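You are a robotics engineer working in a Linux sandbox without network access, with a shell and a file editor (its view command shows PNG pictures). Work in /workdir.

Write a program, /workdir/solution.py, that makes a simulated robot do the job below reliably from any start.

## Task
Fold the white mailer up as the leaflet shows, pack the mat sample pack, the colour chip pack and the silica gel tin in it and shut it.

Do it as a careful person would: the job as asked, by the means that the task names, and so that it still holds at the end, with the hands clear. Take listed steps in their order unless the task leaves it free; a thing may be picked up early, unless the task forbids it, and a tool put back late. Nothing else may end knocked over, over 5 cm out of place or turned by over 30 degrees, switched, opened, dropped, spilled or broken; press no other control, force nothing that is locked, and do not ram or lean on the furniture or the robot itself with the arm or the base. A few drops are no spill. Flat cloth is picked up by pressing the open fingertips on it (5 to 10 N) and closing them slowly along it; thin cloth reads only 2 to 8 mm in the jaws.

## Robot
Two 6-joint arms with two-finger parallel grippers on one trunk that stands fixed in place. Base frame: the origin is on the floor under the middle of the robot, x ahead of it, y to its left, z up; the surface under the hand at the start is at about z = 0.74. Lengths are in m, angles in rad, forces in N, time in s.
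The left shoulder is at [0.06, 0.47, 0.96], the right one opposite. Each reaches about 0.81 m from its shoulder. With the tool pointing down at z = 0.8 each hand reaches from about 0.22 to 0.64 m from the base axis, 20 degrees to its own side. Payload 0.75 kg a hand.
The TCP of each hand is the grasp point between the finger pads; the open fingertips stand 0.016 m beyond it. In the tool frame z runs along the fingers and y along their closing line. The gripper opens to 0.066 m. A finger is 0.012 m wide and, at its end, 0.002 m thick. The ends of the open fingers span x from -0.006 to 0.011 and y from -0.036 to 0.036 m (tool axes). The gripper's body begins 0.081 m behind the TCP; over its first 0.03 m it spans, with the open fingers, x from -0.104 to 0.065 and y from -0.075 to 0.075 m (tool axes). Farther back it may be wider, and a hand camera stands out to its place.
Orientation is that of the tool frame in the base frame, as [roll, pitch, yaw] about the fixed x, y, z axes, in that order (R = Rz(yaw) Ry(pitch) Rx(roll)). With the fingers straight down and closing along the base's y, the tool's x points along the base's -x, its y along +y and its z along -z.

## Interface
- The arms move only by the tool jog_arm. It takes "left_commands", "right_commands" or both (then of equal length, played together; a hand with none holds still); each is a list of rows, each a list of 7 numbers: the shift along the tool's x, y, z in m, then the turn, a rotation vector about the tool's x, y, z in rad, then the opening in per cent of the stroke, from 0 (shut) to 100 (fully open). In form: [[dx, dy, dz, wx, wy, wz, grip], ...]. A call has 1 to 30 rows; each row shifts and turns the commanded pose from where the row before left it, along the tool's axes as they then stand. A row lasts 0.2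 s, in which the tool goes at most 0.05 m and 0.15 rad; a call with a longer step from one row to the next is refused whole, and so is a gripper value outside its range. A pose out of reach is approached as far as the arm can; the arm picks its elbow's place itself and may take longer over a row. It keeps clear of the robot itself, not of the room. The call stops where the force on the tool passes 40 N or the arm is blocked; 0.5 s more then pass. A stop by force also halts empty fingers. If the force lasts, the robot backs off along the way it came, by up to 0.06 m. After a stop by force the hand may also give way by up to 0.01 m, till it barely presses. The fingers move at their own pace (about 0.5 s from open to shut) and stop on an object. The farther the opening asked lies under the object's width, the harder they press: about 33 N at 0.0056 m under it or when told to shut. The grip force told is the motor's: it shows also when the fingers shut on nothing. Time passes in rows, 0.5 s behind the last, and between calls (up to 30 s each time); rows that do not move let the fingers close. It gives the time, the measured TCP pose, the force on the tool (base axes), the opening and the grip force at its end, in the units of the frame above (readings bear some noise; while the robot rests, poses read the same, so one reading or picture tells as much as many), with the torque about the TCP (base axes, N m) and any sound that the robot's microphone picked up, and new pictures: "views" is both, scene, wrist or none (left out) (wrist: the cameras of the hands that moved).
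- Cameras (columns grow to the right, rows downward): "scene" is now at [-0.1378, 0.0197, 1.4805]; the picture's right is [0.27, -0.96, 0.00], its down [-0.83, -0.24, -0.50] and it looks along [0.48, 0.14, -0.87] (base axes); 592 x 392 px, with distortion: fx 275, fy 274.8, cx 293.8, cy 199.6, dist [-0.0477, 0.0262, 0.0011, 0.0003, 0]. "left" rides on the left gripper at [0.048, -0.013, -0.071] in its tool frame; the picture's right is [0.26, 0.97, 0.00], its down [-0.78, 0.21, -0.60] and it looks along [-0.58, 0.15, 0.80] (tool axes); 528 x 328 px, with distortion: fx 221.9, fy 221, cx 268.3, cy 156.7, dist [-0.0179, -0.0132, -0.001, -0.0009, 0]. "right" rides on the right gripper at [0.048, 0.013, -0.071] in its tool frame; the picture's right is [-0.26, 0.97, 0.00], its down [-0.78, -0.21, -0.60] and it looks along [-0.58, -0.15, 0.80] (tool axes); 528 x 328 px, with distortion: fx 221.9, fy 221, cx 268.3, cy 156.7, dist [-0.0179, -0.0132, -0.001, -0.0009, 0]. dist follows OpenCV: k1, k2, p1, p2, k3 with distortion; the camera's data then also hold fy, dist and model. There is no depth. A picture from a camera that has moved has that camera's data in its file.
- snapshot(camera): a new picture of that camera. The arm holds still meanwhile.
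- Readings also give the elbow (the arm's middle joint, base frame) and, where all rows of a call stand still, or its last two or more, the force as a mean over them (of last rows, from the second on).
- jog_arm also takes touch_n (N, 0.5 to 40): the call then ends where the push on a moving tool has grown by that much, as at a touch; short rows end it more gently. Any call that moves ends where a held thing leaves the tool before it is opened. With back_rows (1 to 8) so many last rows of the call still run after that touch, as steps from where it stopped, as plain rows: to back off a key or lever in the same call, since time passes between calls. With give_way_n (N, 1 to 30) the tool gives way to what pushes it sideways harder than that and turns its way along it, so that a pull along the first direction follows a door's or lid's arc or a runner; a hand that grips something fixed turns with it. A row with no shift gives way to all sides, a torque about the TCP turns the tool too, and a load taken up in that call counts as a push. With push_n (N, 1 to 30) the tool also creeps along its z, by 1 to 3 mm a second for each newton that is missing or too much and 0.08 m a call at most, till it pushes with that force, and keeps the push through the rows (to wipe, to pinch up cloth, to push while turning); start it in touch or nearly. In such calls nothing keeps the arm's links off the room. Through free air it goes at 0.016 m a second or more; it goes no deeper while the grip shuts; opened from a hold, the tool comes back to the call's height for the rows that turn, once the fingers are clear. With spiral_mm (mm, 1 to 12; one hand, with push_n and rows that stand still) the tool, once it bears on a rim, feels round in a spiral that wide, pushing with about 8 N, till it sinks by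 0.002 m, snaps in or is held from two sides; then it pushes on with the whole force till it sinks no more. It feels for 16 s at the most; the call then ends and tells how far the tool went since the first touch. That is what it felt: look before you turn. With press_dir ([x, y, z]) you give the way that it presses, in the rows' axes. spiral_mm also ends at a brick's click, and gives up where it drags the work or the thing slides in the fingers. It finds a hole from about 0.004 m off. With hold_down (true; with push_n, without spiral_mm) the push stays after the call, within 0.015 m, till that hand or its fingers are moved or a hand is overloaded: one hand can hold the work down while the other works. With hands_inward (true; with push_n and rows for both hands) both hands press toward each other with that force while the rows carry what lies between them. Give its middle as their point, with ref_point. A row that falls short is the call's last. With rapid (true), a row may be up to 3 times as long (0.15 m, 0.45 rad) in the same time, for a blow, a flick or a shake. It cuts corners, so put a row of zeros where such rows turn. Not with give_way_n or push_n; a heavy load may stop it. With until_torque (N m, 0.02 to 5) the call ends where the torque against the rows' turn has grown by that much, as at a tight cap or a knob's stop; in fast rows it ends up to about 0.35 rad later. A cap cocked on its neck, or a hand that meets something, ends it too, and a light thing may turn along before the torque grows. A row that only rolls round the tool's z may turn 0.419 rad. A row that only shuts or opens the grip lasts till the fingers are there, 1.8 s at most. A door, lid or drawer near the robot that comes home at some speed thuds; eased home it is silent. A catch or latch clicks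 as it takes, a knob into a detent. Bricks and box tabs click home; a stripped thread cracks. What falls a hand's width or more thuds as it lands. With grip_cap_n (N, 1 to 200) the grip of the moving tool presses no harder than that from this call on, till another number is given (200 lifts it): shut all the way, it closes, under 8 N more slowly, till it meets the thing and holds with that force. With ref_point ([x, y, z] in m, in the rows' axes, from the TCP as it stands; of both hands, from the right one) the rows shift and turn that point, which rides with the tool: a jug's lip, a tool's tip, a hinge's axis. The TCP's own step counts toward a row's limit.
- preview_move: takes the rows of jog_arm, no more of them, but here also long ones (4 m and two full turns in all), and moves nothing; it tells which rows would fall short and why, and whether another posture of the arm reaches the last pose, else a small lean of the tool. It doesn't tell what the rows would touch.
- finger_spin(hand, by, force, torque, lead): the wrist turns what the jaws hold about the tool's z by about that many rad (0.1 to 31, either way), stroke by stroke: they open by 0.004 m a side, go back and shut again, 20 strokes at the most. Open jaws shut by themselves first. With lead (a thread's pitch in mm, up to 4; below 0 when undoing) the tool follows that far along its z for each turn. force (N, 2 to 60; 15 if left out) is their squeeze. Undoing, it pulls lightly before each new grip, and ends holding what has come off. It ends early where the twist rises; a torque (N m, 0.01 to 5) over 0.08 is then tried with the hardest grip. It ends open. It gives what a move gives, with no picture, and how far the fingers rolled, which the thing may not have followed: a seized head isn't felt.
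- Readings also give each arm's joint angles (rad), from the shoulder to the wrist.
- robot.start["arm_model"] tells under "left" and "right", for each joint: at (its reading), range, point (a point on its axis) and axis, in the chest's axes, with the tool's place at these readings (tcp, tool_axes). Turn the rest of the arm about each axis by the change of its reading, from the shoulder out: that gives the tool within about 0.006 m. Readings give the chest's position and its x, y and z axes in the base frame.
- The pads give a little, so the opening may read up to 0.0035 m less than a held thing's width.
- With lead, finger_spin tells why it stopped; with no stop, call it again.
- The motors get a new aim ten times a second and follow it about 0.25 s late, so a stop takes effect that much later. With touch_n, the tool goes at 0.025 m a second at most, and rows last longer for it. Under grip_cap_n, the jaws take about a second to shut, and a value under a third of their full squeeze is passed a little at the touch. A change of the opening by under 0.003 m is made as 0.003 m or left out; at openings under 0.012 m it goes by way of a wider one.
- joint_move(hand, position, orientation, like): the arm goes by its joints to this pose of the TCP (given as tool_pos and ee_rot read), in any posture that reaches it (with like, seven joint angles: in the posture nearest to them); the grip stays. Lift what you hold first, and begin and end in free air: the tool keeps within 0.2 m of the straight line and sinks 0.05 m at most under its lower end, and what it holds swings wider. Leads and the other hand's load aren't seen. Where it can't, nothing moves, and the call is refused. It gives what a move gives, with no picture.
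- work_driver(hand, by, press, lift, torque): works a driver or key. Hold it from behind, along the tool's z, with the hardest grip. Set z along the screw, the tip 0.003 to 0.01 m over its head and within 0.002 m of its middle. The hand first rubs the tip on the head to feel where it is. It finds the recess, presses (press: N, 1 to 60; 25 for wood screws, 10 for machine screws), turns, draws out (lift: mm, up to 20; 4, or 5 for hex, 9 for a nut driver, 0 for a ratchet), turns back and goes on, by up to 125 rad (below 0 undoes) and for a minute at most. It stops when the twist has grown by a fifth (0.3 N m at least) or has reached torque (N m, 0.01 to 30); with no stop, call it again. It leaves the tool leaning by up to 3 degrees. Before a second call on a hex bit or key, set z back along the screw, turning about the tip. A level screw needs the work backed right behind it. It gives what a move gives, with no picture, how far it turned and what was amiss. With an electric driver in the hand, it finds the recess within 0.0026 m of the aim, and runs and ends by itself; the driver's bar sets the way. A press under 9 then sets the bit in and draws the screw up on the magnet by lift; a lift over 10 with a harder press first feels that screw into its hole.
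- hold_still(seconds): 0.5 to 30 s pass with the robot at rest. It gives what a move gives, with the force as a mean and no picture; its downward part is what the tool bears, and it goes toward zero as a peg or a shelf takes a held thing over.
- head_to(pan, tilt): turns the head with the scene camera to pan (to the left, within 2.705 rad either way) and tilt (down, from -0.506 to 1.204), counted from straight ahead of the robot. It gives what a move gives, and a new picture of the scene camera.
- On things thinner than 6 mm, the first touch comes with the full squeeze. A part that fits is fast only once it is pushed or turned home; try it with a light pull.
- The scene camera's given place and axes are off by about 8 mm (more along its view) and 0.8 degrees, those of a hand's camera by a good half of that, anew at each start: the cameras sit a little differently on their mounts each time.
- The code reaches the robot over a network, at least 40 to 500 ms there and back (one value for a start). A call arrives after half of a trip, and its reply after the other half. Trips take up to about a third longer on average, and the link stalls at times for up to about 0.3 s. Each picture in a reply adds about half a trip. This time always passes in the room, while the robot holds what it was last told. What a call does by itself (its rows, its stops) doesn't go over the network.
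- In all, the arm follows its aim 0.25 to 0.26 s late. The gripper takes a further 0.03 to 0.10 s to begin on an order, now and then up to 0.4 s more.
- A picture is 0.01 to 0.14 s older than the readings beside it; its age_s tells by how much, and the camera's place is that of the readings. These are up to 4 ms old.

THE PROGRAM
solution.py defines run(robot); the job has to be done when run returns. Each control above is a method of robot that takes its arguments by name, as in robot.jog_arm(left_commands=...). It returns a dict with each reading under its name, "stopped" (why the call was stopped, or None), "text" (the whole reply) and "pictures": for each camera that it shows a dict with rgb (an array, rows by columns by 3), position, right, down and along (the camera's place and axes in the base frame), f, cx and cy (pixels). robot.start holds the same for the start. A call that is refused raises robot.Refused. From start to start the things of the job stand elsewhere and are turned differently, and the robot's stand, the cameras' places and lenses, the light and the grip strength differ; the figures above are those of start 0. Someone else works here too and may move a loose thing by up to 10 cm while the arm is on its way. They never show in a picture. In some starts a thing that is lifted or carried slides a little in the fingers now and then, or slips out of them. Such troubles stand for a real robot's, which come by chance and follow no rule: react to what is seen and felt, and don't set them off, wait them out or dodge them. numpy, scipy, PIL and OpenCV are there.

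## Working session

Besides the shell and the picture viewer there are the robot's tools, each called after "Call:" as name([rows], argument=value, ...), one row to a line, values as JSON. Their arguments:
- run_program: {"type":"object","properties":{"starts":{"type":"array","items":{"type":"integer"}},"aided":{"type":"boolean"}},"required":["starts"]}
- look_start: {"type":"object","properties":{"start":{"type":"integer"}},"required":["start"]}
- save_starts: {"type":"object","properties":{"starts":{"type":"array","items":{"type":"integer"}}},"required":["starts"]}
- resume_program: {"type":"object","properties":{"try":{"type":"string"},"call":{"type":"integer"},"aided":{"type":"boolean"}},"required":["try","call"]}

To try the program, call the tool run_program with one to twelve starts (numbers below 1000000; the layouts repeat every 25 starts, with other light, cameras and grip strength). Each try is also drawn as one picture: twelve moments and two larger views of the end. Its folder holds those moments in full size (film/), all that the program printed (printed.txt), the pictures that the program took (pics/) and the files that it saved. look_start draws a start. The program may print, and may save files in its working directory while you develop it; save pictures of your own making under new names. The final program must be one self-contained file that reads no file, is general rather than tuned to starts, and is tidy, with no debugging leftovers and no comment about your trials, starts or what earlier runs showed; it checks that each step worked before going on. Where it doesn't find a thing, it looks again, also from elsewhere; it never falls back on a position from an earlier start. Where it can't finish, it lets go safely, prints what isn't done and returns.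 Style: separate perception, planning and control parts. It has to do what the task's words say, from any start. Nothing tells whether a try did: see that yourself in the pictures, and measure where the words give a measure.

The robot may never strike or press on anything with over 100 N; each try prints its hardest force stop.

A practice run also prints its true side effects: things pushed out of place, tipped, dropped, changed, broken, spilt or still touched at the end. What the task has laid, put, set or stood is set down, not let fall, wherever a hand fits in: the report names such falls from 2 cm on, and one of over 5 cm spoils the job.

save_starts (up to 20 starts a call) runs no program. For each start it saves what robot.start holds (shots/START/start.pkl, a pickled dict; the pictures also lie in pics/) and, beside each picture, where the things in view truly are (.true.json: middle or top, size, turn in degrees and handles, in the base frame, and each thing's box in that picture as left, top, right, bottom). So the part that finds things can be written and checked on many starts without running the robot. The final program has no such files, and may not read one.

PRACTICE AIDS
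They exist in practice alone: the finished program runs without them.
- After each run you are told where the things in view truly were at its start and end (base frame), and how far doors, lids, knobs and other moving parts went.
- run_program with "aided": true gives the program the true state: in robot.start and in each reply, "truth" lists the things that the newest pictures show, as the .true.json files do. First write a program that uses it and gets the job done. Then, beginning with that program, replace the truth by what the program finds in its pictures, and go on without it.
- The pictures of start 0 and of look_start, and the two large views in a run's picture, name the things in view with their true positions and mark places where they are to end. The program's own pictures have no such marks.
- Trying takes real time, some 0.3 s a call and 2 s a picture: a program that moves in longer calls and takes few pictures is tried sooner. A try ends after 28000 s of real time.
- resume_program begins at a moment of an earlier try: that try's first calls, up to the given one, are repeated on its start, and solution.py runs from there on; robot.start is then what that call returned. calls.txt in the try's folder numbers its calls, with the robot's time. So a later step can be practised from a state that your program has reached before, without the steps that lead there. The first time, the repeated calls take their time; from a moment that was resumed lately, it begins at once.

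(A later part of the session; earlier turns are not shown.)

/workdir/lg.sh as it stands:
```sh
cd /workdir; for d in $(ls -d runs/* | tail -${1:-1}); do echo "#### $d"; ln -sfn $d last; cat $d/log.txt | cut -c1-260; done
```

```bash
cd /workdir && sh lg.sh 1 | grep -v 'hold:\|look_from\|release:\|let_go:'
```

```text
#### runs/084_start5
    . 519 reach:1961 r e[0 1 1] F[0 1 2] o12.5 g0.1 [415,2,-89,t0] B=88 BE+=84 BE-=83 F=87 FE+=83 FE-=78 i+=19 i-=16 o+=47
    . 520 reach:1963 r e[1 1 -1] F[0 -1 -2] o12.5 g0.1 [415,2,-89,t0] B=88 BE+=84 BE-=83 F=86 FE+=83 FE-=78 i+=19 i-=16 o+=47
    . 521 roll_side:2076 r e[5 0 29] F[2 -7 11] o28.8 g1.8 [415,2,-89,t0] B=88 BE+=89 BE-=83 F=86 FE+=99 FE-=78 i+=34 i-=16 o+=88 t+=81
    . 522 roll_side:2076 r e[1 3 3] F[1 -1 2] o28.3 g0.7 [415,2,-89,t0] B=88 BE+=89 BE-=83 F=86 FE+=89 FE-=78 i+=62 i-=16 o+=89 t+=98
    . 523 roll_side:2079 l e[0 0 0] F[1 0 2] o65.5 g0.1 [415,2,-89,t0] B=88 BE+=89 BE-=83 F=86 FE+=89 FE-=78 i+=63 i-=16 o+=89 t+=98
    . 524 roll_side:2080 r e[-2 1 3] F[2 -2 2] o28.3 g0.5 [415,2,-89,t0] B=88 BE+=89 BE-=83 F=86 FE+=89 FE-=78 i+=61 i-=16 o+=89 t+=98
    . 525 roll_side:2080 r e[-3 2 5] F[-4 4 0] o8.4 g33.0 [416,5,-89,t0] B=88 BE+=90 BE-=82 F=86 FE+=90 FE-=78 i+=111 i-=16 o+=90 t+=69
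    . 526 roll_side:2084 r e[0 0 0] F[2 -1 13] o8.6 g16.4 [416,4,-89,t0] B=88 BE+=90 BE-=82 F=86 FE+=90 FE-=78 i+=110 i-=16 o+=90 t+=70
   ! 527 heard: click, click
    . 527 roll_side:2084 r e[0 0 -2] F[-2 3 24] o8.9 g16.8 [416,4,-89,t0] B=88 BE+=90 BE-=82 F=86 FE+=90 FE-=78 i+=99 i-=16 o+=90 t+=81
    . 528 roll_side:2087 r e[0 0 1] F[-1 1 -1] o8.4 g33.2 [416,4,-89,t0] B=88 BE+=90 BE-=82 F=86 FE+=90 FE-=78 i+=100 i-=16 o+=90 t+=81
    . 529 roll_side:2087 r e[0 1 1] F[-3 2 -2] o30.5 g0.1 [416,4,-89,t0] B=88 BE+=89 BE-=82 F=86 FE+=89 FE-=78 i+=98 i-=16 o+=90 t+=81
    . 530 roll_side:2088 r e[1 0 -1] F[-1 1 -3] o30.5 g0.0 [416,4,-89,t0] B=88 BE+=89 BE-=82 F=86 FE+=89 FE-=78 i+=98 i-=16 o+=90 t+=81
    . 531 roll_side:2092 r e[0 -1 1] F[0 0 2] o0.0 g22.4 [416,4,-89,t0] B=88 BE-=82 F=86 FE-=78 i-=16
    . 532 roll_side:2093 r e[2 -1 -3] F[3 -3 1] o0.0 g22.8 [416,4,-89,t0] B=88 BE-=82 F=86 FE-=78 i-=16
    . 533 roll_side:2093 r e[2 -1 -3] F[1 -1 1] o0.0 g22.5 [416,4,-89,t0] B=88 BE-=82 F=86 FE-=78 i-=16
    . 534 roll_side:2093 r e[0 1 0] F[3 -2 0] o0.0 g23.1 [416,4,-89,t0] B=88 BE-=82 F=86 FE-=78 i-=16
    . 535 roll_side:2094 r e[0 1 2] F[1 -2 1] o0.0 g22.2 [416,4,-89,t0] B=88 BE-=82 F=86 FE-=78 i-=16
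    . 536 roll_side:2095 r e[2 -2 -4] F[1 -1 1] o0.0 g22.6 [416,4,-89,t0] B=88 BE-=82 F=86 FE-=78 i-=16
    . 537 roll_side:2095 r e[0 -1 -2] F[-1 1 24] o0.0 g22.4 [416,4,-89,t0] B=88 BE-=82 F=86 FE-=78 i-=16
511 lock right side wall 40s:  [417,6,-89,t0] B=88 BE-=82 F=88 FE-=78 i-=16 w+=6 | d(-0,-2,-0) i+:93 594/1007
548 raise left side wall 34s:  [417,6,-89,t0] B=88 BE-=82 F=88 FE-=84 i-=18 o-=50 w+=6 | d(1,-2,-0) i+:93 558/1001
    . 580 reach:1961 l e[-1 0 1] F[1 0 2] o13.0 g0.1 [417,6,-89,t0] B=88 BE-=85 F=88 FE-=84 i-=18 o-=50
    . 581 reach:1963 l e[-1 0 0] F[-1 -2 0] o13.0 g0.1 [417,6,-89,t0] B=88 BE-=85 F=88 FE-=84 i-=18 o-=50
    . 582 roll_side:2076 l e[-7 3 30] F[-2 -6 12] o26.6 g1.5 [417,6,-89,t0] B=88 BE-=89 F=88 FE-=89 i-=38 o-=86 t-=85
    . 583 roll_side:2076 l e[-1 3 3] F[-1 -2 3] o27.1 g1.1 [417,6,-89,t0] B=88 BE-=89 F=88 FE-=89 i-=63 o-=89 t-=98
    . 584 roll_side:2079 r e[0 0 0] F[0 -1 4] o65.8 g0.1 [417,6,-89,t0] B=88 BE-=89 F=88 FE-=89 i-=63 o-=89 t-=98
    . 585 roll_side:2080 l e[2 1 3] F[-2 -2 2] o26.9 g0.7 [417,6,-89,t0] B=88 BE-=89 F=88 FE-=89 i-=61 o-=89 t-=98
    . 586 roll_side:2080 l e[2 1 4] F[5 4 -1] o8.4 g32.9 [418,4,-88,t0] B=88 BE-=90 F=88 FE-=90 i-=108 o-=90 t-=72
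    . 587 roll_side:2084 l e[-1 0 0] F[-1 -1 13] o8.6 g16.6 [418,5,-88,t0] B=88 BE-=90 F=88 FE-=90 i-=107 o-=90 t-=73
   ! 588 heard: click, click
    . 588 roll_side:2084 l e[-1 0 -1] F[2 3 25] o8.9 g16.9 [418,5,-88,t0] B=88 BE-=90 F=88 FE-=90 i-=99 o-=90 t-=81
    . 589 roll_side:2087 l e[1 1 0] F[1 0 -2] o8.4 g32.9 [418,4,-89,t0] B=88 BE-=90 F=88 FE-=90 i-=99 o-=90 t-=81
    . 590 roll_side:2087 l e[1 2 2] F[4 4 -2] o30.5 g0.1 [418,4,-89,t0] B=88 BE-=90 F=88 FE-=90 i-=98 o-=90 t-=81
    . 591 roll_side:2088 l e[1 -1 0] F[1 2 -2] o30.5 g0.0 [418,4,-89,t0] B=88 BE-=90 F=88 FE-=90 i-=98 o-=90 t-=81
    . 592 roll_side:2092 l e[0 1 1] F[1 1 2] o0.0 g22.8 [418,4,-89,t0] B=88 F=88
    . 593 roll_side:2093 l e[-1 0 0] F[1 1 0] o0.0 g23.2 [418,4,-89,t0] B=88 F=88
    . 594 roll_side:2094 l e[-1 0 1] F[1 0 2] o0.0 g22.8 [418,4,-89,t0] B=88 F=88
    . 595 roll_side:2095 l e[-1 0 -1] F[2 2 8] o0.0 g22.3 [418,4,-89,t0] B=88 F=88
    . 596 roll_side:2095 l e[0 0 0] F[2 3 24] o0.0 g22.3 [418,4,-89,t0] B=88 F=88
572 lock left side wall 38s:  [418,4,-89,t0] B=89 F=89 w+=6 | d(2,-2,0) i+:93 i-:93 533/956
607 bend lid back 53s:  [419,2,-88,t0] B=89 F=89 lid=-36 w+=6 | d(2,-2,-0) i+:93 i-:93 581/1006
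634 pack mat sample pack 16s: true[422  -3 751  93   0]
   ! 673 stopped (left hand): the held thing left the tool; the commanded pose is now the measured one
   TROUBLE 673 a move ended early: stopped (left hand): the held thing left the tool; the commanded pose is now the measured one put_in:1873 travel:1576 jump:979 l e[0 0 0] F[2 5 0] o20.2 g0.0 r e[1 -1 -1] F[-1 1 0] o58.1 g0.0 [420,1,-88,t0] B=89 F=89 lid=-36 
658 pack colour chip pack 12s: true[ 437  134  783 -109   43]
677 find mailer again 13s:  [420,1,-88,t0] B=89 F=89 lid=-36 w+=6 | d(1,-2,-0) i+:93 i-:93 467/966
   TROUBLE 714 the colour chip pack is not to be seen seek_pack:1767 l e[2 -2 0] F[4 3 -2] o66.0 gNone r e[0 1 0] F[0 3 1] o66.0 gNone [420,1,-88,t0] B=89 F=89 lid=-36 w+=6
686 find colour chip pack again 24s: true[ 437  134  783 -109   43]
718 find mailer again 9s:  [420,1,-88,t0] B=89 F=89 lid=-36 w+=6 | d(1,-3,-1) i+:93 i-:93 454/952
   TROUBLE 752 the colour chip pack is not to be seen seek_pack:1767 l e[2 -1 0] F[5 3 -1] o66.0 gNone r e[0 0 0] F[-1 3 0] o66.0 gNone [420,1,-88,t0] B=89 F=89 lid=-36 w+=6
726 find colour chip pack again 22s: true[ 437  134  783 -109   43]
756 find mailer again 8s:  [420,1,-88,t0] B=89 F=89 lid=-36 w+=6 | d(1,-3,-1) i+:93 i-:93 474/943
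stop before find the colour chip pack again 764
calls 764 time 269 cpu 49
```

```bash
cd /workdir && ls runs/084_start5 runs/084_start5/film | head -60; sed -n '658,680p' runs/084_start5/calls.txt | cut -c1-220
```

```text
runs/084_start5:
calls.txt
film
film.png
log.txt
mark511.pkl
mark548.pkl
mark572.pkl
mark607.pkl
mark634.pkl
mark658.pkl
mark677.pkl
mark686.pkl
mark718.pkl
mark726.pkl
mark756.pkl
mark764.pkl
pics
printed.txt
solution.py
survey548.pkl
survey572.pkl
survey607.pkl
survey634.pkl
survey686.pkl
survey726.pkl
survey764.pkl

runs/084_start5/film:
00_657s.png
01_745s.png
02_788s.png
03_875s.png
04_979s.png
05_1033s.png
06_1159s.png
07_1222s.png
08_1360s.png
09_1514s.png
10_1517s.png
11_1609s.png
658 1467.7 s jog_arm
659 1470.5 s joint_move
660 1472.4 s joint_move
661 1473.3 s jog_arm
662 1473.5 s snapshot
663 1475.2 s jog_arm
664 1475.4 s snapshot
665 1476.5 s jog_arm
666 1477.4 s jog_arm
667 1478.2 s jog_arm
668 1479.9 s jog_arm
669 1481.4 s jog_arm
670 1482.7 s jog_arm
671 1484.2 s jog_arm
672 1486.1 s joint_move
673 1488.6 s joint_move
674 1489.6 s jog_arm
675 1491.1 s jog_arm
676 1492.6 s jog_arm
677 1494.5 s jog_arm
678 1497.3 s joint_move
679 1497.4 s snapshot
680 1499.3 s joint_move
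```

View /workdir/runs/084_start5/film.png

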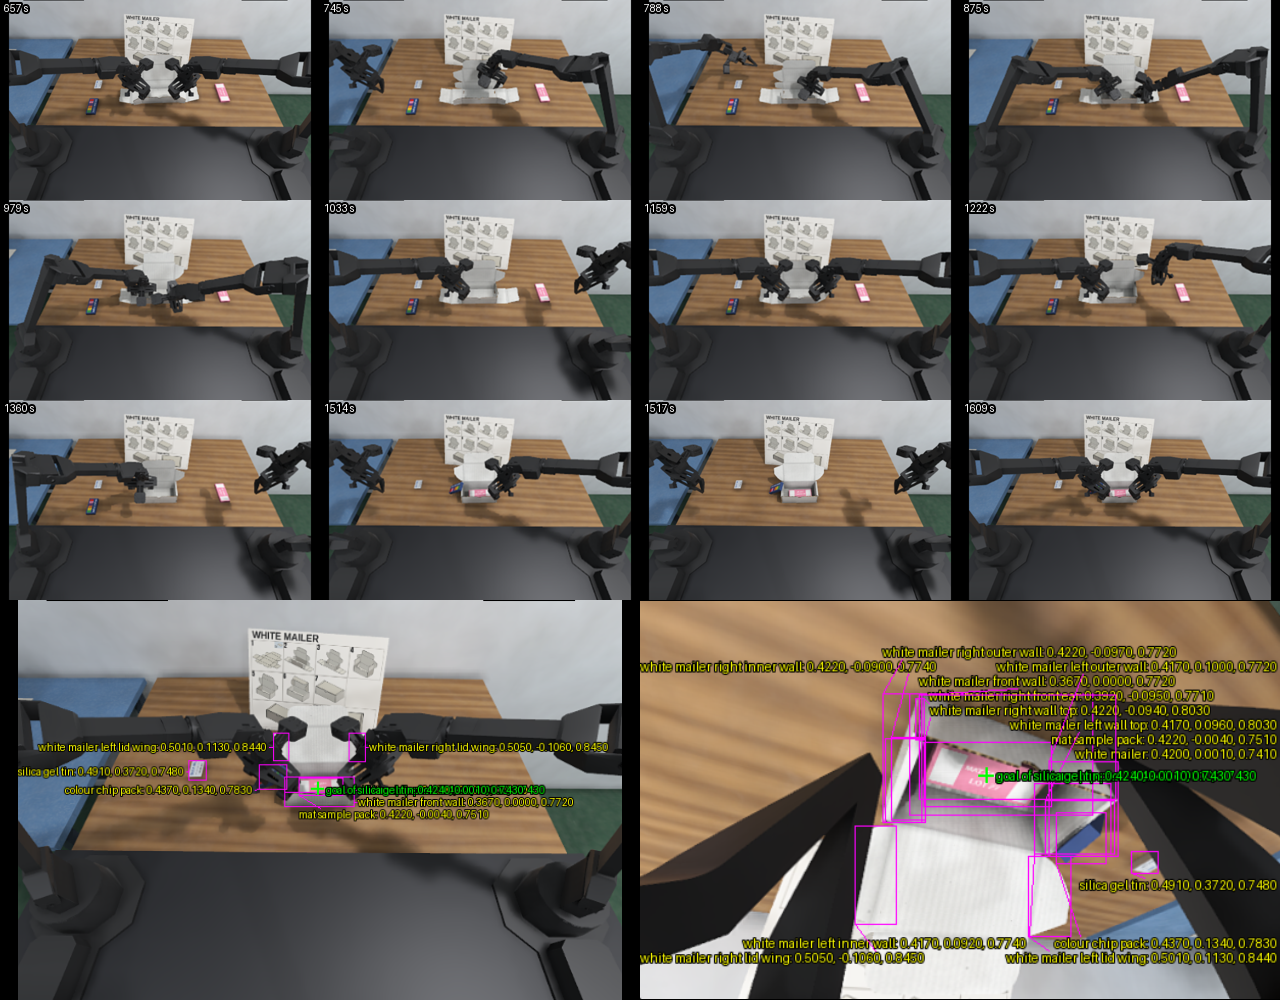

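```bash
cd /workdir
cat src/b_perception.py
```

```text
# ======================================================================================
# Perception
# ======================================================================================

class View:
    """A picture, its lens, and the best known pose of its camera."""

    def __init__(self, picture, place=None, axes=None, doubt=(8 * MM, 0.014)):
        self.picture, self.doubt = picture, doubt
        self.place, self.axes = given_pose(picture) if place is None else (place, axes)
        self.rgb = np.asarray(picture['rgb'])[..., :3]
        colours = gaussian_filter(self.rgb.astype(np.float32), (0.7, 0.7, 0))
        low, high = np.percentile(colours[..., 2], [93, 98])
        white = np.median(colours[(colours[..., 2] >= low) & (colours[..., 2] <= high)], 0)
        if white[2] < 110 or np.ptp(white) > 0.2 * white[2]:
            white = np.full(3, 190.0)
        self.white, self.colours = white[2], (colours / white).astype(np.float32)
        red, green, blue = np.moveaxis(self.colours, 2, 0)
        self.pale = blue - 0.5 * np.maximum(red - blue, 0)
        self.card = ((blue > 0.76 * red) & (red > 0.76 * blue) & (blue > 0.36)).astype(np.float32)
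        self.wood = ((blue < 0.72 * red) & (green > blue) & (red > 0.17)).astype(np.float32)
        dark = (blue < 1.4 * red + 0.04) & (self.colours.max(2) < np.where(blue > 0.72 * red, 0.36, 0.17))
        self.hidden = cv2.dilate(cv2.morphologyEx(dark.astype(np.float32), cv2.MORPH_OPEN, np.ones((6, 6))),
                                 np.ones((9, 9)))

    def pose(self, nudge=None):
        if nudge is None:
            return self.place, self.axes
        return self.place + nudge[:3], turn(nudge[3:]) @ self.axes

    def nudged(self, nudge):
        view = copy.copy(self)
        view.place, view.axes = self.pose(nudge)
        return view

    def project(self, points, nudge=None):
        """Pixels of points; those behind the camera land far outside the picture."""
        place, axes = self.pose(nudge)
        seen = (np.asarray(points) - place) @ axes
        depth = np.maximum(seen[..., 2], 1e-4)
        x, y = seen[..., 0] / depth, seen[..., 1] / depth
        lens = self.picture
        k1, k2, p1, p2 = lens.get('dist', (0, 0, 0, 0))[:4]
        r2 = np.minimum(x * x + y * y, 2.5)
        gain = 1 + k1 * r2 + k2 * r2 * r2
        return np.stack([lens['f'] * (x * gain + 2 * p1 * x * y + p2 * (r2 + 2 * x * x)) + lens['cx'],
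                         lens.get('fy', lens['f']) * (y * gain + p1 * (r2 + 2 * y * y) + 2 * p2 * x * y)
                         + lens['cy']], -1)

    def inside(self, pixels, margin=3):
        size = np.array(self.rgb.shape[1::-1])
        return np.all((pixels >= margin) & (pixels <= size - 1 - margin), -1)

    @staticmethod
    def sample(image, pixels):
        return map_coordinates(image, [pixels[..., 1], pixels[..., 0]], order=1)


def given_pose(picture):
    left, _, right = np.linalg.svd(np.column_stack([picture['right'], picture['down'], picture['along']]))
    return np.array(picture['position'], float), left @ right


# ---------------------------------------------------------------- finding things roughly

def table_grid(step, height, near=None, reach=0.0):
    """Points of a level grid over the table, or round a place on it; rows run along x, columns along y."""
    low, high = ((-0.1, -0.7), (0.95, 0.7)) if near is None else (near[:2] - reach, near[:2] + reach)
    x, y = np.meshgrid(*[np.arange(a, b, step) for a, b in zip(low, high)], indexing='ij')
    return np.stack([x, y, np.full(x.shape, height)], -1)


def best_match(grid, allowed, inside, outside, shapes, rim):
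    """Slide shapes over a grid, and find where one best covers the first evidence and is ringed by the second.

    Each shape is a set of convex polygons. Gives the score, the grid's point and the shape's number.
    """
    step, best = grid[1, 0, 0] - grid[0, 0, 0], (-np.inf, None, 0)
    half = int((max(np.abs(polygon[:, :2]).max() for polygons in shapes for polygon in polygons) + rim) / step) + 2
    size = [fft.next_fast_len(max(count, half + 1) + half, True) for count in inside.shape]
    spectra = fft.rfft2(np.array([inside, outside], np.float32), size)
    for number, polygons in enumerate(shapes):
        shape = np.zeros((2 * half + 1,) * 2, np.uint8)
        for polygon in polygons:
            cv2.fillConvexPoly(shape, np.round((half - polygon[:, 1::-1] / step) * 8).astype(np.int32), 1, shift=3)
        ring = cv2.dilate(shape, np.ones((2 * round(rim / step) + 1,) * 2, np.uint8)) - shape
        masks = np.array([shape / shape.sum(), ring / ring.sum()], np.float32)
        score = fft.irfft2(np.sum(spectra * fft.rfft2(masks, size), 0), size)[half:, half:]
        score = score[:grid.shape[0], :grid.shape[1]] * allowed
        spot = np.unravel_index(score.argmax(), score.shape)
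        best = max(best, (score[spot], grid[spot], number), key=lambda option: option[0])
    return best


def find_mailer(view, mailer, reach=None, swing=12):
    """The rough pose of a mailer of known shape, by its silhouette, and how much is in evidence (0 to 1).

    With reach it is sought only that far from its last place, and turned by no more than swing degrees.
    """
    grid = table_grid(5 * MM, TABLE + CARD * MM)
    pixels = view.project(grid)
    evidence = (view.sample(view.card, pixels) - view.sample(view.wood, pixels)) / 2
    allowed = True if reach is None else np.linalg.norm(grid - mailer.origin, axis=-1) < reach
    yaws = mailer.yaw + np.radians(np.arange(0, 360, 3) if reach is None else np.arange(-swing, swing + 1, 3))

    def cast(points):
        rays = points - view.place
        return view.place + rays * (grid[0, 0, 2] - view.place[2]) / rays[:, 2:] - mailer.origin

    turned = [mailer.placed(mailer.x, mailer.y, yaw) for yaw in yaws]
    score, spot, number = best_match(grid, allowed, evidence, -evidence,
                                     [[cast(shape.face(name)) for name in PANELS] for shape in turned], 20 * MM)
    return (mailer if spot is None else mailer.placed(*spot[:2], wrap(yaws[number]))), score


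def silhouette(view, mailer, packs=(), margin=0):
    """One where the mailer or the packs cover the picture, else zero."""
    mask = np.zeros(view.rgb.shape[:2], np.float32)
    for corners in [mailer.face(name) for name in PANELS] + [pack.cloud() for pack in packs]:
        cv2.fillConvexPoly(mask, cv2.convexHull(np.clip(view.project(corners), -3e3, 3e3).round().astype(np.int32)), 1)
    return cv2.dilate(mask, np.ones((2 * margin + 1,) * 2))


def far_bounds(view, mailer, packs):
    """The line, as rows of x and y, beyond which the table is not free: the leaflet stands there."""
    grid = table_grid(4 * MM, TABLE, np.array([0.97, 0.0]), 0.42)[:130, ::3]
    pale = (1 - view.wood) * (view.pale > 0.3) * (1 - silhouette(view, mailer, packs, 3))
    taken = view.sample(pale, view.project(grid)) > 0.5
    sums = np.cumsum(taken, 0)
    begins = taken[:-40] & (sums[4:-36] - sums[:-40] > 2) & (sums[40:] - sums[:-40] > 24)
    begins[-1] = True
    return np.c_[median_filter(grid[begins.argmax(0), 0, 0], 5), grid[0, :, 1]]


def bare(view, points, mailer, pack):
    """Whether nothing but the table shows at these points, as far as the arms, the mailer or a pack do not hide it."""
    free = np.max([view.wood, view.hidden, silhouette(view, mailer, [pack], 3)], 0)
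    return np.mean(view.sample(free, view.project(points * [1, 1, 0] + TABLE * UP))) > 0.9


def pack_colour(view, name):
    """How strongly each pixel has a pack's colour: pink, navy or white. From one on it is taken to have it."""
    red, green, blue = np.moveaxis(view.colours, 2, 0)
    if name == MAT:
        return np.minimum(red - green, 2 * (blue - green) + 0.1 * red) / (0.03 + 0.06 * red)
    if name == CHIPS:
        return (blue - red) / (0.025 + 0.1 * blue)
    return 5 * view.pale - 1


def find_pack(view, name, mailer, near=None):
    """The rough pose of a pack on the table, by its colour and size, or None; near is where it was seen last."""
    pack = Pack(name, 0, 0, 0)
    grid = table_grid(4 * MM, TABLE + pack.size[2], np.array([0.45, 0]) if near is None else near.origin,
                      0.6 if near is None else 0.17)
    grid = grid[(grid[:, 0, 0] > 0.1) & (grid[:, 0, 0] < 0.85)]
    pixels = view.project(grid)
    pink, navy, white = (pack_colour(view, other) > 1 for other in (MAT, CHIPS, TIN))
    known = np.maximum(view.hidden, silhouette(view, mailer) * view.card)
    foreign = (1 - view.wood) * (1 - known)
    own = {MAT: np.maximum(0.7 * white, pink), CHIPS: np.maximum(0.8 * (view.pale < 0.6), navy),
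           TIN: white * view.card - pink}
    inside, outside = (view.sample(evidence.astype(np.float32), pixels)
                       for evidence in (foreign * own[name] - 0.3 * view.wood, -1.5 * foreign - 0.25 * (known - view.hidden)))
    yaws = np.radians(np.arange(0, 180, 6))
    shapes = [[pack.placed(0, 0, yaw).cloud()[[0, 2, 6, 4]]] for yaw in yaws]
    score, spot, number = best_match(grid, view.inside(pixels), inside, outside, shapes, 16 * MM)
    pack = pack.placed(*spot[:2], yaws[number])
    top = view.project(pack.cloud(4 * MM) * [1, 1, 0] + UP * (TABLE + pack.size[2]))
    shown = np.mean(view.sample(view.hidden, top) < 0.5)
    coloured = np.mean(view.sample(pack_colour(view, name), top) > 1)
    return pack if shown > 0.3 and score > (0.6 if name == TIN else 0.3) * shown and coloured > 0.2 * shown else None


# ------------------------------------------------------------ fitting the mailer to its edges

def rim_points(name, step=4.0):
    """Points along a panel's outline with their outward normals, but for the notch and tabs."""
    outline, points, normals = PANELS[name].outline, [], []
    for a, b in zip(outline, np.roll(outline, -1, 0)):
        count = int(np.linalg.norm(b - a) / step)
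        points += [a + (b - a) * (i + 0.5) / count for i in range(count)]
        normals += [unit([b[1] - a[1], a[0] - b[0]])] * count
    points, normals = np.array(points), np.array(normals)
    x, y = np.abs(points).T
    keep = ~((points[:, 1] < -110) & (x < 13)) & ~((x > 224) & (np.abs(y - 27.5) < 12))
    return points[keep], np.c_[normals, np.zeros(len(normals))][keep]


RIMS = {name: rim_points(name) for name in PANELS}


class Wire:
    """Points along all cut edges, creases and slots of the blank, halfway through the card."""

    def __init__(self):
        names, rows = list(PANELS), []
        for index, (name, panel) in enumerate(PANELS.items()):
            for point, normal in zip(*RIMS[name]):
                beside = [other for other in PANELS if other != name
                          and PANELS[other].depth(point + 0.8 * normal[:2]) > 0]
                if not any(PANELS[other].parent == name for other in beside):
                    crease = panel.parent in beside
                    rows.append([*point, *normal[:2], index, names.index(panel.parent) if crease else index, 0])
        rows += [[91 * s, y * t, s, 0, 0, 0, 1] for s in (1, -1) for t in (1, -1) for y in np.arange(20, 36, 3)]
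        rows = np.array(rows)
        self.points = np.c_[rows[:, :2], np.full(len(rows), CARD / 2)] * MM
        self.outward = np.c_[rows[:, 2:4], np.zeros(len(rows))]
        self.panel, self.partner, self.slot = rows[:, 4].astype(int), rows[:, 5].astype(int), rows[:, 6] > 0
        self.cut = self.panel == self.partner
        self.walls = np.array([np.resize(np.c_[panel.inward, np.sum(panel.outline * panel.inward, 1) * MM], (10, 3))
                               for panel in PANELS.values()], np.float32)

    def placed(self, frames, chosen=slice(None)):
        origins, axes = (part[self.panel[chosen]] for part in frames)
        return origins + np.einsum('nij,nj->ni', axes, self.points[chosen])

    def hits(self, frames, place, points):
        """For each panel, how far along the rays from place (1 at the points) it is met; inf if it is not."""
        origins, axes = frames
        start = np.einsum('pi,pij->pj', place - origins, axes)[:, None].astype(np.float32)
        rays = ((points - place) @ axes).astype(np.float32)
        along = (CARD / 2 * MM - start[..., 2]) / np.where(rays[..., 2] == 0, 1e-9, rays[..., 2])
        spots = start[..., :2] + along[..., None] * rays[..., :2]
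        depths = self.walls[..., :2] @ spots.transpose(0, 2, 1) - self.walls[..., 2:]
        return np.where((along > 0) & (depths.min(1) > -0.3 * MM), along, np.inf)


WIRE = Wire()


class Outline:
    """The edges of the mailer that a view should show: steps from card to table, and dark lines on card."""

    def __init__(self, view, mailer, nudge=None):
        frames, (place, camera) = mailer.frames(), view.pose(nudge)
        points, axes = WIRE.placed(frames), frames[1][WIRE.panel]
        outward, across = np.einsum('nij,nj->ni', axes, WIRE.outward), axes[:, :, 2]
        pixels = view.project(points, nudge)
        tangents = view.project(points + np.cross(across, outward) * MM, nudge) - pixels
        normals = unit(tangents)[:, ::-1] * [1, -1]
        scale = view.picture['f'] / np.maximum((points - place) @ camera[:, 2], 0.01)
        thickness = np.where(WIRE.slot[:, None], outward * 5, across * CARD) * MM
        half = np.abs(np.sum((view.project(points + thickness / 2, nudge) - pixels) * normals, 1))
        half = np.where(WIRE.cut, half, scale * CARD / 2 * MM)
        dark = WIRE.slot | (WIRE.cut & (np.sum((place - points) * outward, 1) > 0))
        sidestep = normals @ camera[:, :2].T * ((half + 2.5) / scale)[:, None]
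        hits = WIRE.hits(frames, place, np.vstack([points, points - sidestep, points + sidestep]))
        hits = hits.reshape(len(PANELS), 3, -1)
        _, behind, ahead = np.isfinite(hits).any(0)
        for own in (WIRE.panel, WIRE.partner):
            hits[own, :, np.arange(len(points))] = np.inf
        covered = (1 - hits.min(0)) * view.picture['f'] / scale > np.array([[4], [25], [25]]) * MM
        seen = view.inside(pixels, 6) & ~covered.any(0) & (np.linalg.norm(tangents, axis=1) > 0.25 * scale * MM)
        line = behind & ahead & dark & (half > 0.45)
        self.chosen = np.flatnonzero(seen & (line | (behind != ahead)) & (view.sample(view.hidden, pixels) < 0.5))
        self.line, self.normals = line[self.chosen], (normals * np.where(behind, 1, -1)[:, None])[self.chosen]
        self.shifts = np.where(line, 0, np.where(dark, -half, half))[self.chosen]
        self.pixels = pixels[self.chosen] + self.shifts[:, None] * self.normals
        rays = points[self.chosen] - place
        ground = place + rays * ((TABLE - place[2]) / np.minimum(rays[:, 2], -1e-6))[:, None]
        self.sure = self.line | ((np.abs(ground[:, 0] - 0.45) < 0.24) & (np.abs(ground[:, 1]) < 0.5))


def seek_edges(view, outline, width):
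    """Along each normal of an outline: the offset at which its edge shows, and whether it does."""
    steps = np.arange(-width - 3, width + 3.01, 0.5)
    line = outline.pixels[:, None] + steps[:, None] * outline.normals[:, None]
    beside = outline.normals[:, None, ::-1] * [1, -1]
    pale = (view.sample(view.pale, line + beside) + view.sample(view.pale, line - beside)) / 2
    card, wood = view.sample(view.card, line) > 0.5, view.sample(view.wood, line) > 0.5
    falls = (pale[:, 5:-7] - pale[:, 7:-5]) / 0.045 * (card[:, :-12] & wood[:, 12:])
    banks = np.minimum(pale[:, :-12], pale[:, 12:])
    dips = (banks - pale[:, 6:-6]) / (0.04 + 0.1 * np.maximum(banks, 0)) * (card[:, :-12] & card[:, 12:])
    response, offsets = np.where(outline.line[:, None], dips, falls), steps[6:-6]
    best = np.argmax(response * (1 - 0.4 * (offsets / width) ** 2), 1)
    rows, index = np.arange(len(best)), np.clip(best, 1, len(offsets) - 2)
    before, peak, after = (response[rows, index + k] for k in (-1, 0, 1))
    found = (peak > 1) & (best == index) & (peak >= np.maximum(before, after))
    return offsets[index] + 0.25 * (before - after) / np.minimum(before - 2 * peak + after, -1e-6), found


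def tally(views, mailer, width=2.5):
    """For each panel, how many of its edge points show, and how many should and do not."""
    shown, missing = np.zeros((2, len(PANELS)))
    for view in views:
        outline = Outline(view, mailer)
        offsets, found = seek_edges(view, outline, width)
        np.add.at(shown, WIRE.panel[outline.chosen], found * (1 - 0.6 * (offsets / width) ** 2))
        np.add.at(missing, WIRE.panel[outline.chosen], ~found & outline.sure)
    return shown, missing


def support(views, mailer, width=2.5):
    """How well a shape agrees with the views."""
    shown, missing = tally(views, mailer, width)
    return shown.sum() - 0.6 * missing.sum()


def solve(residuals, values, sigmas, scale, rounds=3):
    """Robust least squares about zero priors. Gives the values and their information."""
    for _ in range(rounds):
        errors = residuals(values)
        slopes = np.column_stack([(residuals(values + probe) - errors) / 0.02
                                  for probe in np.diag(sigmas * 0.02)])
        weights = 1 / (1 + (errors / scale) ** 2) / max(scale, 0.8) ** 2
        information = slopes.T @ (slopes * weights[:, None]) + np.eye(len(values))
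        values = values - sigmas * np.linalg.solve(information, slopes.T @ (weights * errors) + values / sigmas)
    return values, information / np.outer(sigmas, sigmas)


class Fit:
    """The mailer fitted to the edges in some views, whose cameras may each be a little off."""

    def __init__(self, views, mailer, loose=(), doubt=(5 * MM, 0.05), widths=(8, 5, 3, 2.5), fold_doubt=12.0):
        def model(values):
            folds = {name: mailer.folds[name] + change for name, change in zip(loose, values[3:])}
            return mailer.folded(folds).placed(*(values[:3] + [mailer.x, mailer.y, mailer.yaw]))

        def nudges(values):
            return values[3 + len(loose):].reshape(-1, 6)

        def residuals(values):
            frames = model(values).frames()
            return np.concatenate([
                np.sum((view.project(WIRE.placed(frames, chosen), nudge) - targets) * normals, 1)
                for view, nudge, (chosen, targets, normals) in zip(views, nudges(values), matches)])

        sigmas = np.concatenate([[doubt[0], doubt[0], doubt[1]], [fold_doubt] * len(loose),
                                 *[np.repeat(view.doubt, 3) for view in views]])
        values = np.zeros(len(sigmas))
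        for width in widths:
            matches, self.expected = [], 0
            for view, nudge in zip(views, nudges(values)):
                outline = Outline(view, model(values), nudge)
                offsets, found = seek_edges(view, outline, width)
                targets = outline.pixels + (offsets - outline.shifts)[:, None] * outline.normals
                matches.append((outline.chosen[found], targets[found], outline.normals[found]))
                self.expected += np.sum(outline.sure | found)
            values, self.information = solve(residuals, values, sigmas, width / 4, 2)
        self.mailer, self.nudges = model(values), nudges(values)
        self.views = [view.nudged(nudge) for view, nudge in zip(views, self.nudges)]
        self.agreeing = int(np.sum(np.abs(residuals(values)) < 1.2))
        self.share = self.agreeing / max(self.expected, 100)


FOLD_RANGES = {'lid': (-70, 92), 'front ear': (-40, 115), 'back ear': (-40, 115),
               'front': (0, 100), 'back': (0, 100), 'outer': (0, 95)}


def scanned(views, mailer, name):
    """The mailer with one crease at the fold that agrees best with the views."""
    low, high = FOLD_RANGES.get(name.rstrip('+-'), (0, 115))
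    expected, step = mailer.folds[name], 3.0 if name in ('back', 'lid') else 5.0
    folds = np.r_[np.arange(expected, low - step, -step), np.arange(expected + step, high + step, step)]
    merits = [support(views, mailer.folded({name: fold}), 3.5) - 5 * min(abs(fold - expected) / 15, 1) for fold in folds]
    return mailer.folded({name: folds[np.argmax(merits)]})


def track(views, shapes, fixed):
    """The fit of the mailer that is known to be near one of these shapes. The fixed creases are not doubted."""
    worked = [name for name in shapes[0].folds if np.ptp([shape.folds[name] for shape in shapes]) > 6]
    fit = max((Fit(views, shape, worked, (12 * MM, 0.08), (18, 10, 6, 4), 4.0) for shape in shapes),
              key=lambda option: support(option.views, option.mailer, 3.5))
    for _ in range(2):
        mailer, (shown, missing) = fit.mailer, tally(fit.views, fit.mailer)
        doubted = [name for name, good, bad in zip(PANELS, shown, missing) if name not in ('base', *fixed)
                   and (name in worked or bad > 5 + good)]
        for name in doubted:
            mailer = scanned(fit.views, mailer, name)
        loose = [name for name, fold in mailer.folds.items() if name not in fixed and (abs(fold) > 3 or name in worked)]
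        unchanged = all(abs(mailer.folds[name] - fit.mailer.folds[name]) < 8 for name in doubted)
        fit, worked = Fit(views, mailer, loose, widths=(6, 4, 3, 2.5), fold_doubt=5.0), []
        if unchanged:
            break
    return fit


# ------------------------------------------------------- fitting packs and fingers to their edges

def seek_hull(view, corners, image, width, least, nudge=None, wanted=lambda i, j: True):
    """Where an image falls off most steeply near the outline of a convex body.

    Gives for each find the body's point as a mix of its corners, the pixel and the normal; and the number sought.
    """
    pixels, steps = view.project(corners, nudge), np.arange(-width, width + 0.1, 0.25)
    hull = cv2.convexHull(pixels.astype(np.float32), returnPoints=False)[:, 0]
    mixes, normals = [np.zeros((0, len(corners)))], [np.zeros((0, 2))]
    for i, j in zip(hull, np.roll(hull, -1)):
        length = np.linalg.norm(pixels[j] - pixels[i])
        if wanted(i, j) and length < 2000:
            parts = np.arange(3, length - 2.5, 2.5)[:, None] / length
            mixes.append((1 - parts) * np.eye(len(corners))[i] + parts * np.eye(len(corners))[j])
            normal = unit(pixels[j] - pixels[i])[::-1] * [1, -1]
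            normals.append(np.tile(normal * np.sign(normal @ (pixels[i] - pixels.mean(0))), (len(parts), 1)))
    mixes, normals = np.vstack(mixes), np.vstack(normals)
    line = view.project(mixes @ corners, nudge)[:, None] + steps[:, None] * normals[:, None]
    profile, shown = view.sample(image, line), view.inside(line, 0).all(1)
    falls = profile[:, :-4] - profile[:, 4:]
    found = shown & (falls.max(1) > least)
    return mixes[found], line[np.arange(len(line)), falls.argmax(1) + 2][found], normals[found], len(mixes)


def fit_pack(view, pack):
    """A pack fitted to its outline, or None if that does not show. Of the tin only the label is seen."""
    def model(values):
        return pack.placed(*(values + [pack.x, pack.y, pack.yaw]))

    def corners(values):
        return model(values).cloud()[1::2] if pack.name == TIN else model(values).cloud()

    def residuals(values):
        return np.sum((view.project(mixes @ corners(values)) - targets) * normals, 1)

    image, values = np.clip(pack_colour(view, pack.name), -1.0, 3.0), np.zeros(3)
    pixel = view.picture['f'] * MM / np.linalg.norm(pack.origin - view.place)
    for width in np.maximum(np.array([8, 5, 3]) * pixel, 2.5):
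        mixes, targets, normals, sought = seek_hull(view, corners(values), image, width, 0.25)
        clear = view.sample(view.hidden, targets + 3 * normals) < 0.5
        mixes, targets, normals = mixes[clear], targets[clear], normals[clear]
        if len(mixes) < 6:
            return None
        values = solve(residuals, values, np.array([6 * MM, 6 * MM, 0.12]), width / 4)[0]
    return model(values) if np.sum(np.abs(residuals(values)) < max(1.2, 1.5 * pixel)) > 0.4 * sought else None


def measure_pack(view, pack, mailer):
    """A pack's exact pose, or None if it is not near its last place."""
    rough = find_pack(view, pack.name, mailer, pack)
    return rough and fit_pack(view, rough)


def fit_fingers(view, opening):
    """The nudge of a hand's camera that lays the open fingers on their outline.

    The view's pose is given in the tool frame. Gives the nudge and its information.
    """
    dark = -gaussian_filter(np.minimum(view.rgb.max(2), 0.55 * view.white).astype(np.float32), 0.8)
    nudge, sigmas = np.zeros(6), np.repeat([3.5 * MM, 0.006], 3)
    for width in (16, 10, 6, 3, 3):
        finds = []
        for corners in (finger_corners(opening, side) for side in (1, -1)):
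            mixes, *edges, _ = seek_hull(view, corners, dark, width, 14, nudge, lambda i, j: min(i, j) < 4)
            finds.append((mixes @ corners, *edges))
        points, targets, normals = map(np.vstack, zip(*finds))
        if len(points) < 30:
            return np.zeros(6), np.diag(sigmas ** -2.0)
        nudge, information = solve(lambda n: np.sum((view.project(points, n) - targets) * normals, 1),
                                   nudge, sigmas, width / 3)
    return nudge, information


# ----------------------------------------------------------------------- calibrating a hand

class Calibration:
    """What the motors cannot tell: each joint's offset, and how each camera sits on its hand.

    It is learnt from series of pictures, during each of which the flat blank lies still.
    """

    OFFSET_DOUBT = np.array([12, 16, 14, 30, 25, 25]) * 1e-3

    def __init__(self):
        self.offsets = {hand: np.zeros(6) for hand in SIDE}
        self.mounts = {hand: np.zeros(6) for hand in SIDE}
        self.finger_fits = {hand: [] for hand in SIDE}
        self.blanks, self.series = [], []

    @staticmethod
    def camera(hand, q, seat, offsets, mount):
        tcp, axes = forward(hand, q + offsets)
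        return tcp + axes @ (seat[0] + mount[:3]), axes @ turn(mount[3:]) @ seat[1]

    def view(self, hand, picture, q, seat, doubt=(1.2 * MM, 0.007)):
        return View(picture, *self.camera(hand, q, seat, self.offsets[hand], self.mounts[hand]), doubt)

    def begin_series(self, blank):
        self.blanks.append(blank)
        self.series.append([])

    def drop_series(self):
        del self.blanks[-1], self.series[-1]
        self.adjust()

    def add(self, hand, picture, q, seat, opening):
        """Take in a picture of the flat blank. Tells whether it was of use."""
        view = self.view(hand, picture, q, seat, (15 * MM, 0.06))
        seen = find_mailer(view, self.blanks[-1], 0.13)[0]
        fit = Fit([view], seen, doubt=(1e-6, 1e-6), widths=(18, 12, 8, 5, 3, 3))
        if fit.agreeing < 70 or fit.share < 0.5:
            return False
        self.finger_fits[hand].append(fit_fingers(View(picture, *seat), opening))
        place, axes = view.pose(fit.nudges[0])
        spread = np.linalg.inv(fit.information[3:, 3:]) + np.diag(np.repeat([0.8 * MM, 0.003], 3) ** 2)
        weight = np.linalg.cholesky(np.linalg.inv(spread)).T
        self.series[-1].append((hand, q, seat, seen.axes.T @ (place - seen.origin), seen.axes.T @ axes,
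                                weight @ np.kron(np.eye(2), seen.axes)))
        self.adjust()
        return True

    def adjust(self):
        """Find the offsets, mounts and poses of the blank that best explain all pictures."""
        def unpack(values):
            return (dict(zip(SIDE, values[:24].reshape(2, 2, 6))),
                    [blank.placed(*(change + [blank.x, blank.y, blank.yaw]))
                     for blank, change in zip(self.blanks, values[24:].reshape(-1, 3))])

        def residuals(values):
            arms, blanks = unpack(values)
            errors = [values[24:] / 0.04]
            for hand, (offsets, mount) in arms.items():
                errors += [offsets / self.OFFSET_DOUBT, priors[hand][1] @ (mount - priors[hand][0])]
            for blank, sightings in zip(blanks, self.series):
                for hand, q, seat, seen_place, seen_axes, weight in sightings:
                    place, axes = self.camera(hand, q, seat, *arms[hand])
                    errors.append(weight @ np.r_[blank.axes.T @ (place - blank.origin) - seen_place,
                                                 turn_of(blank.axes.T @ axes @ seen_axes.T)])
            return np.concatenate(errors)

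        priors = {}
        for hand, fits in self.finger_fits.items():
            fits = fits or [(np.zeros(6), np.diag(np.repeat([3.5 * MM, 0.006], 3) ** -2.0))]
            priors[hand] = (np.median([nudge for nudge, _ in fits], 0),
                            np.linalg.cholesky(np.mean([information for _, information in fits], 0)).T)
        start = np.concatenate([np.r_[self.offsets[hand], self.mounts[hand]] for hand in SIDE]
                               + [np.zeros(3 * len(self.blanks))])
        arms, self.blanks = unpack(least_squares(residuals, start, loss='soft_l1', f_scale=2.0, x_scale=0.01,
                                                 max_nfev=8).x)
        for hand, (offsets, mount) in arms.items():
            self.offsets[hand], self.mounts[hand] = offsets, mount
```

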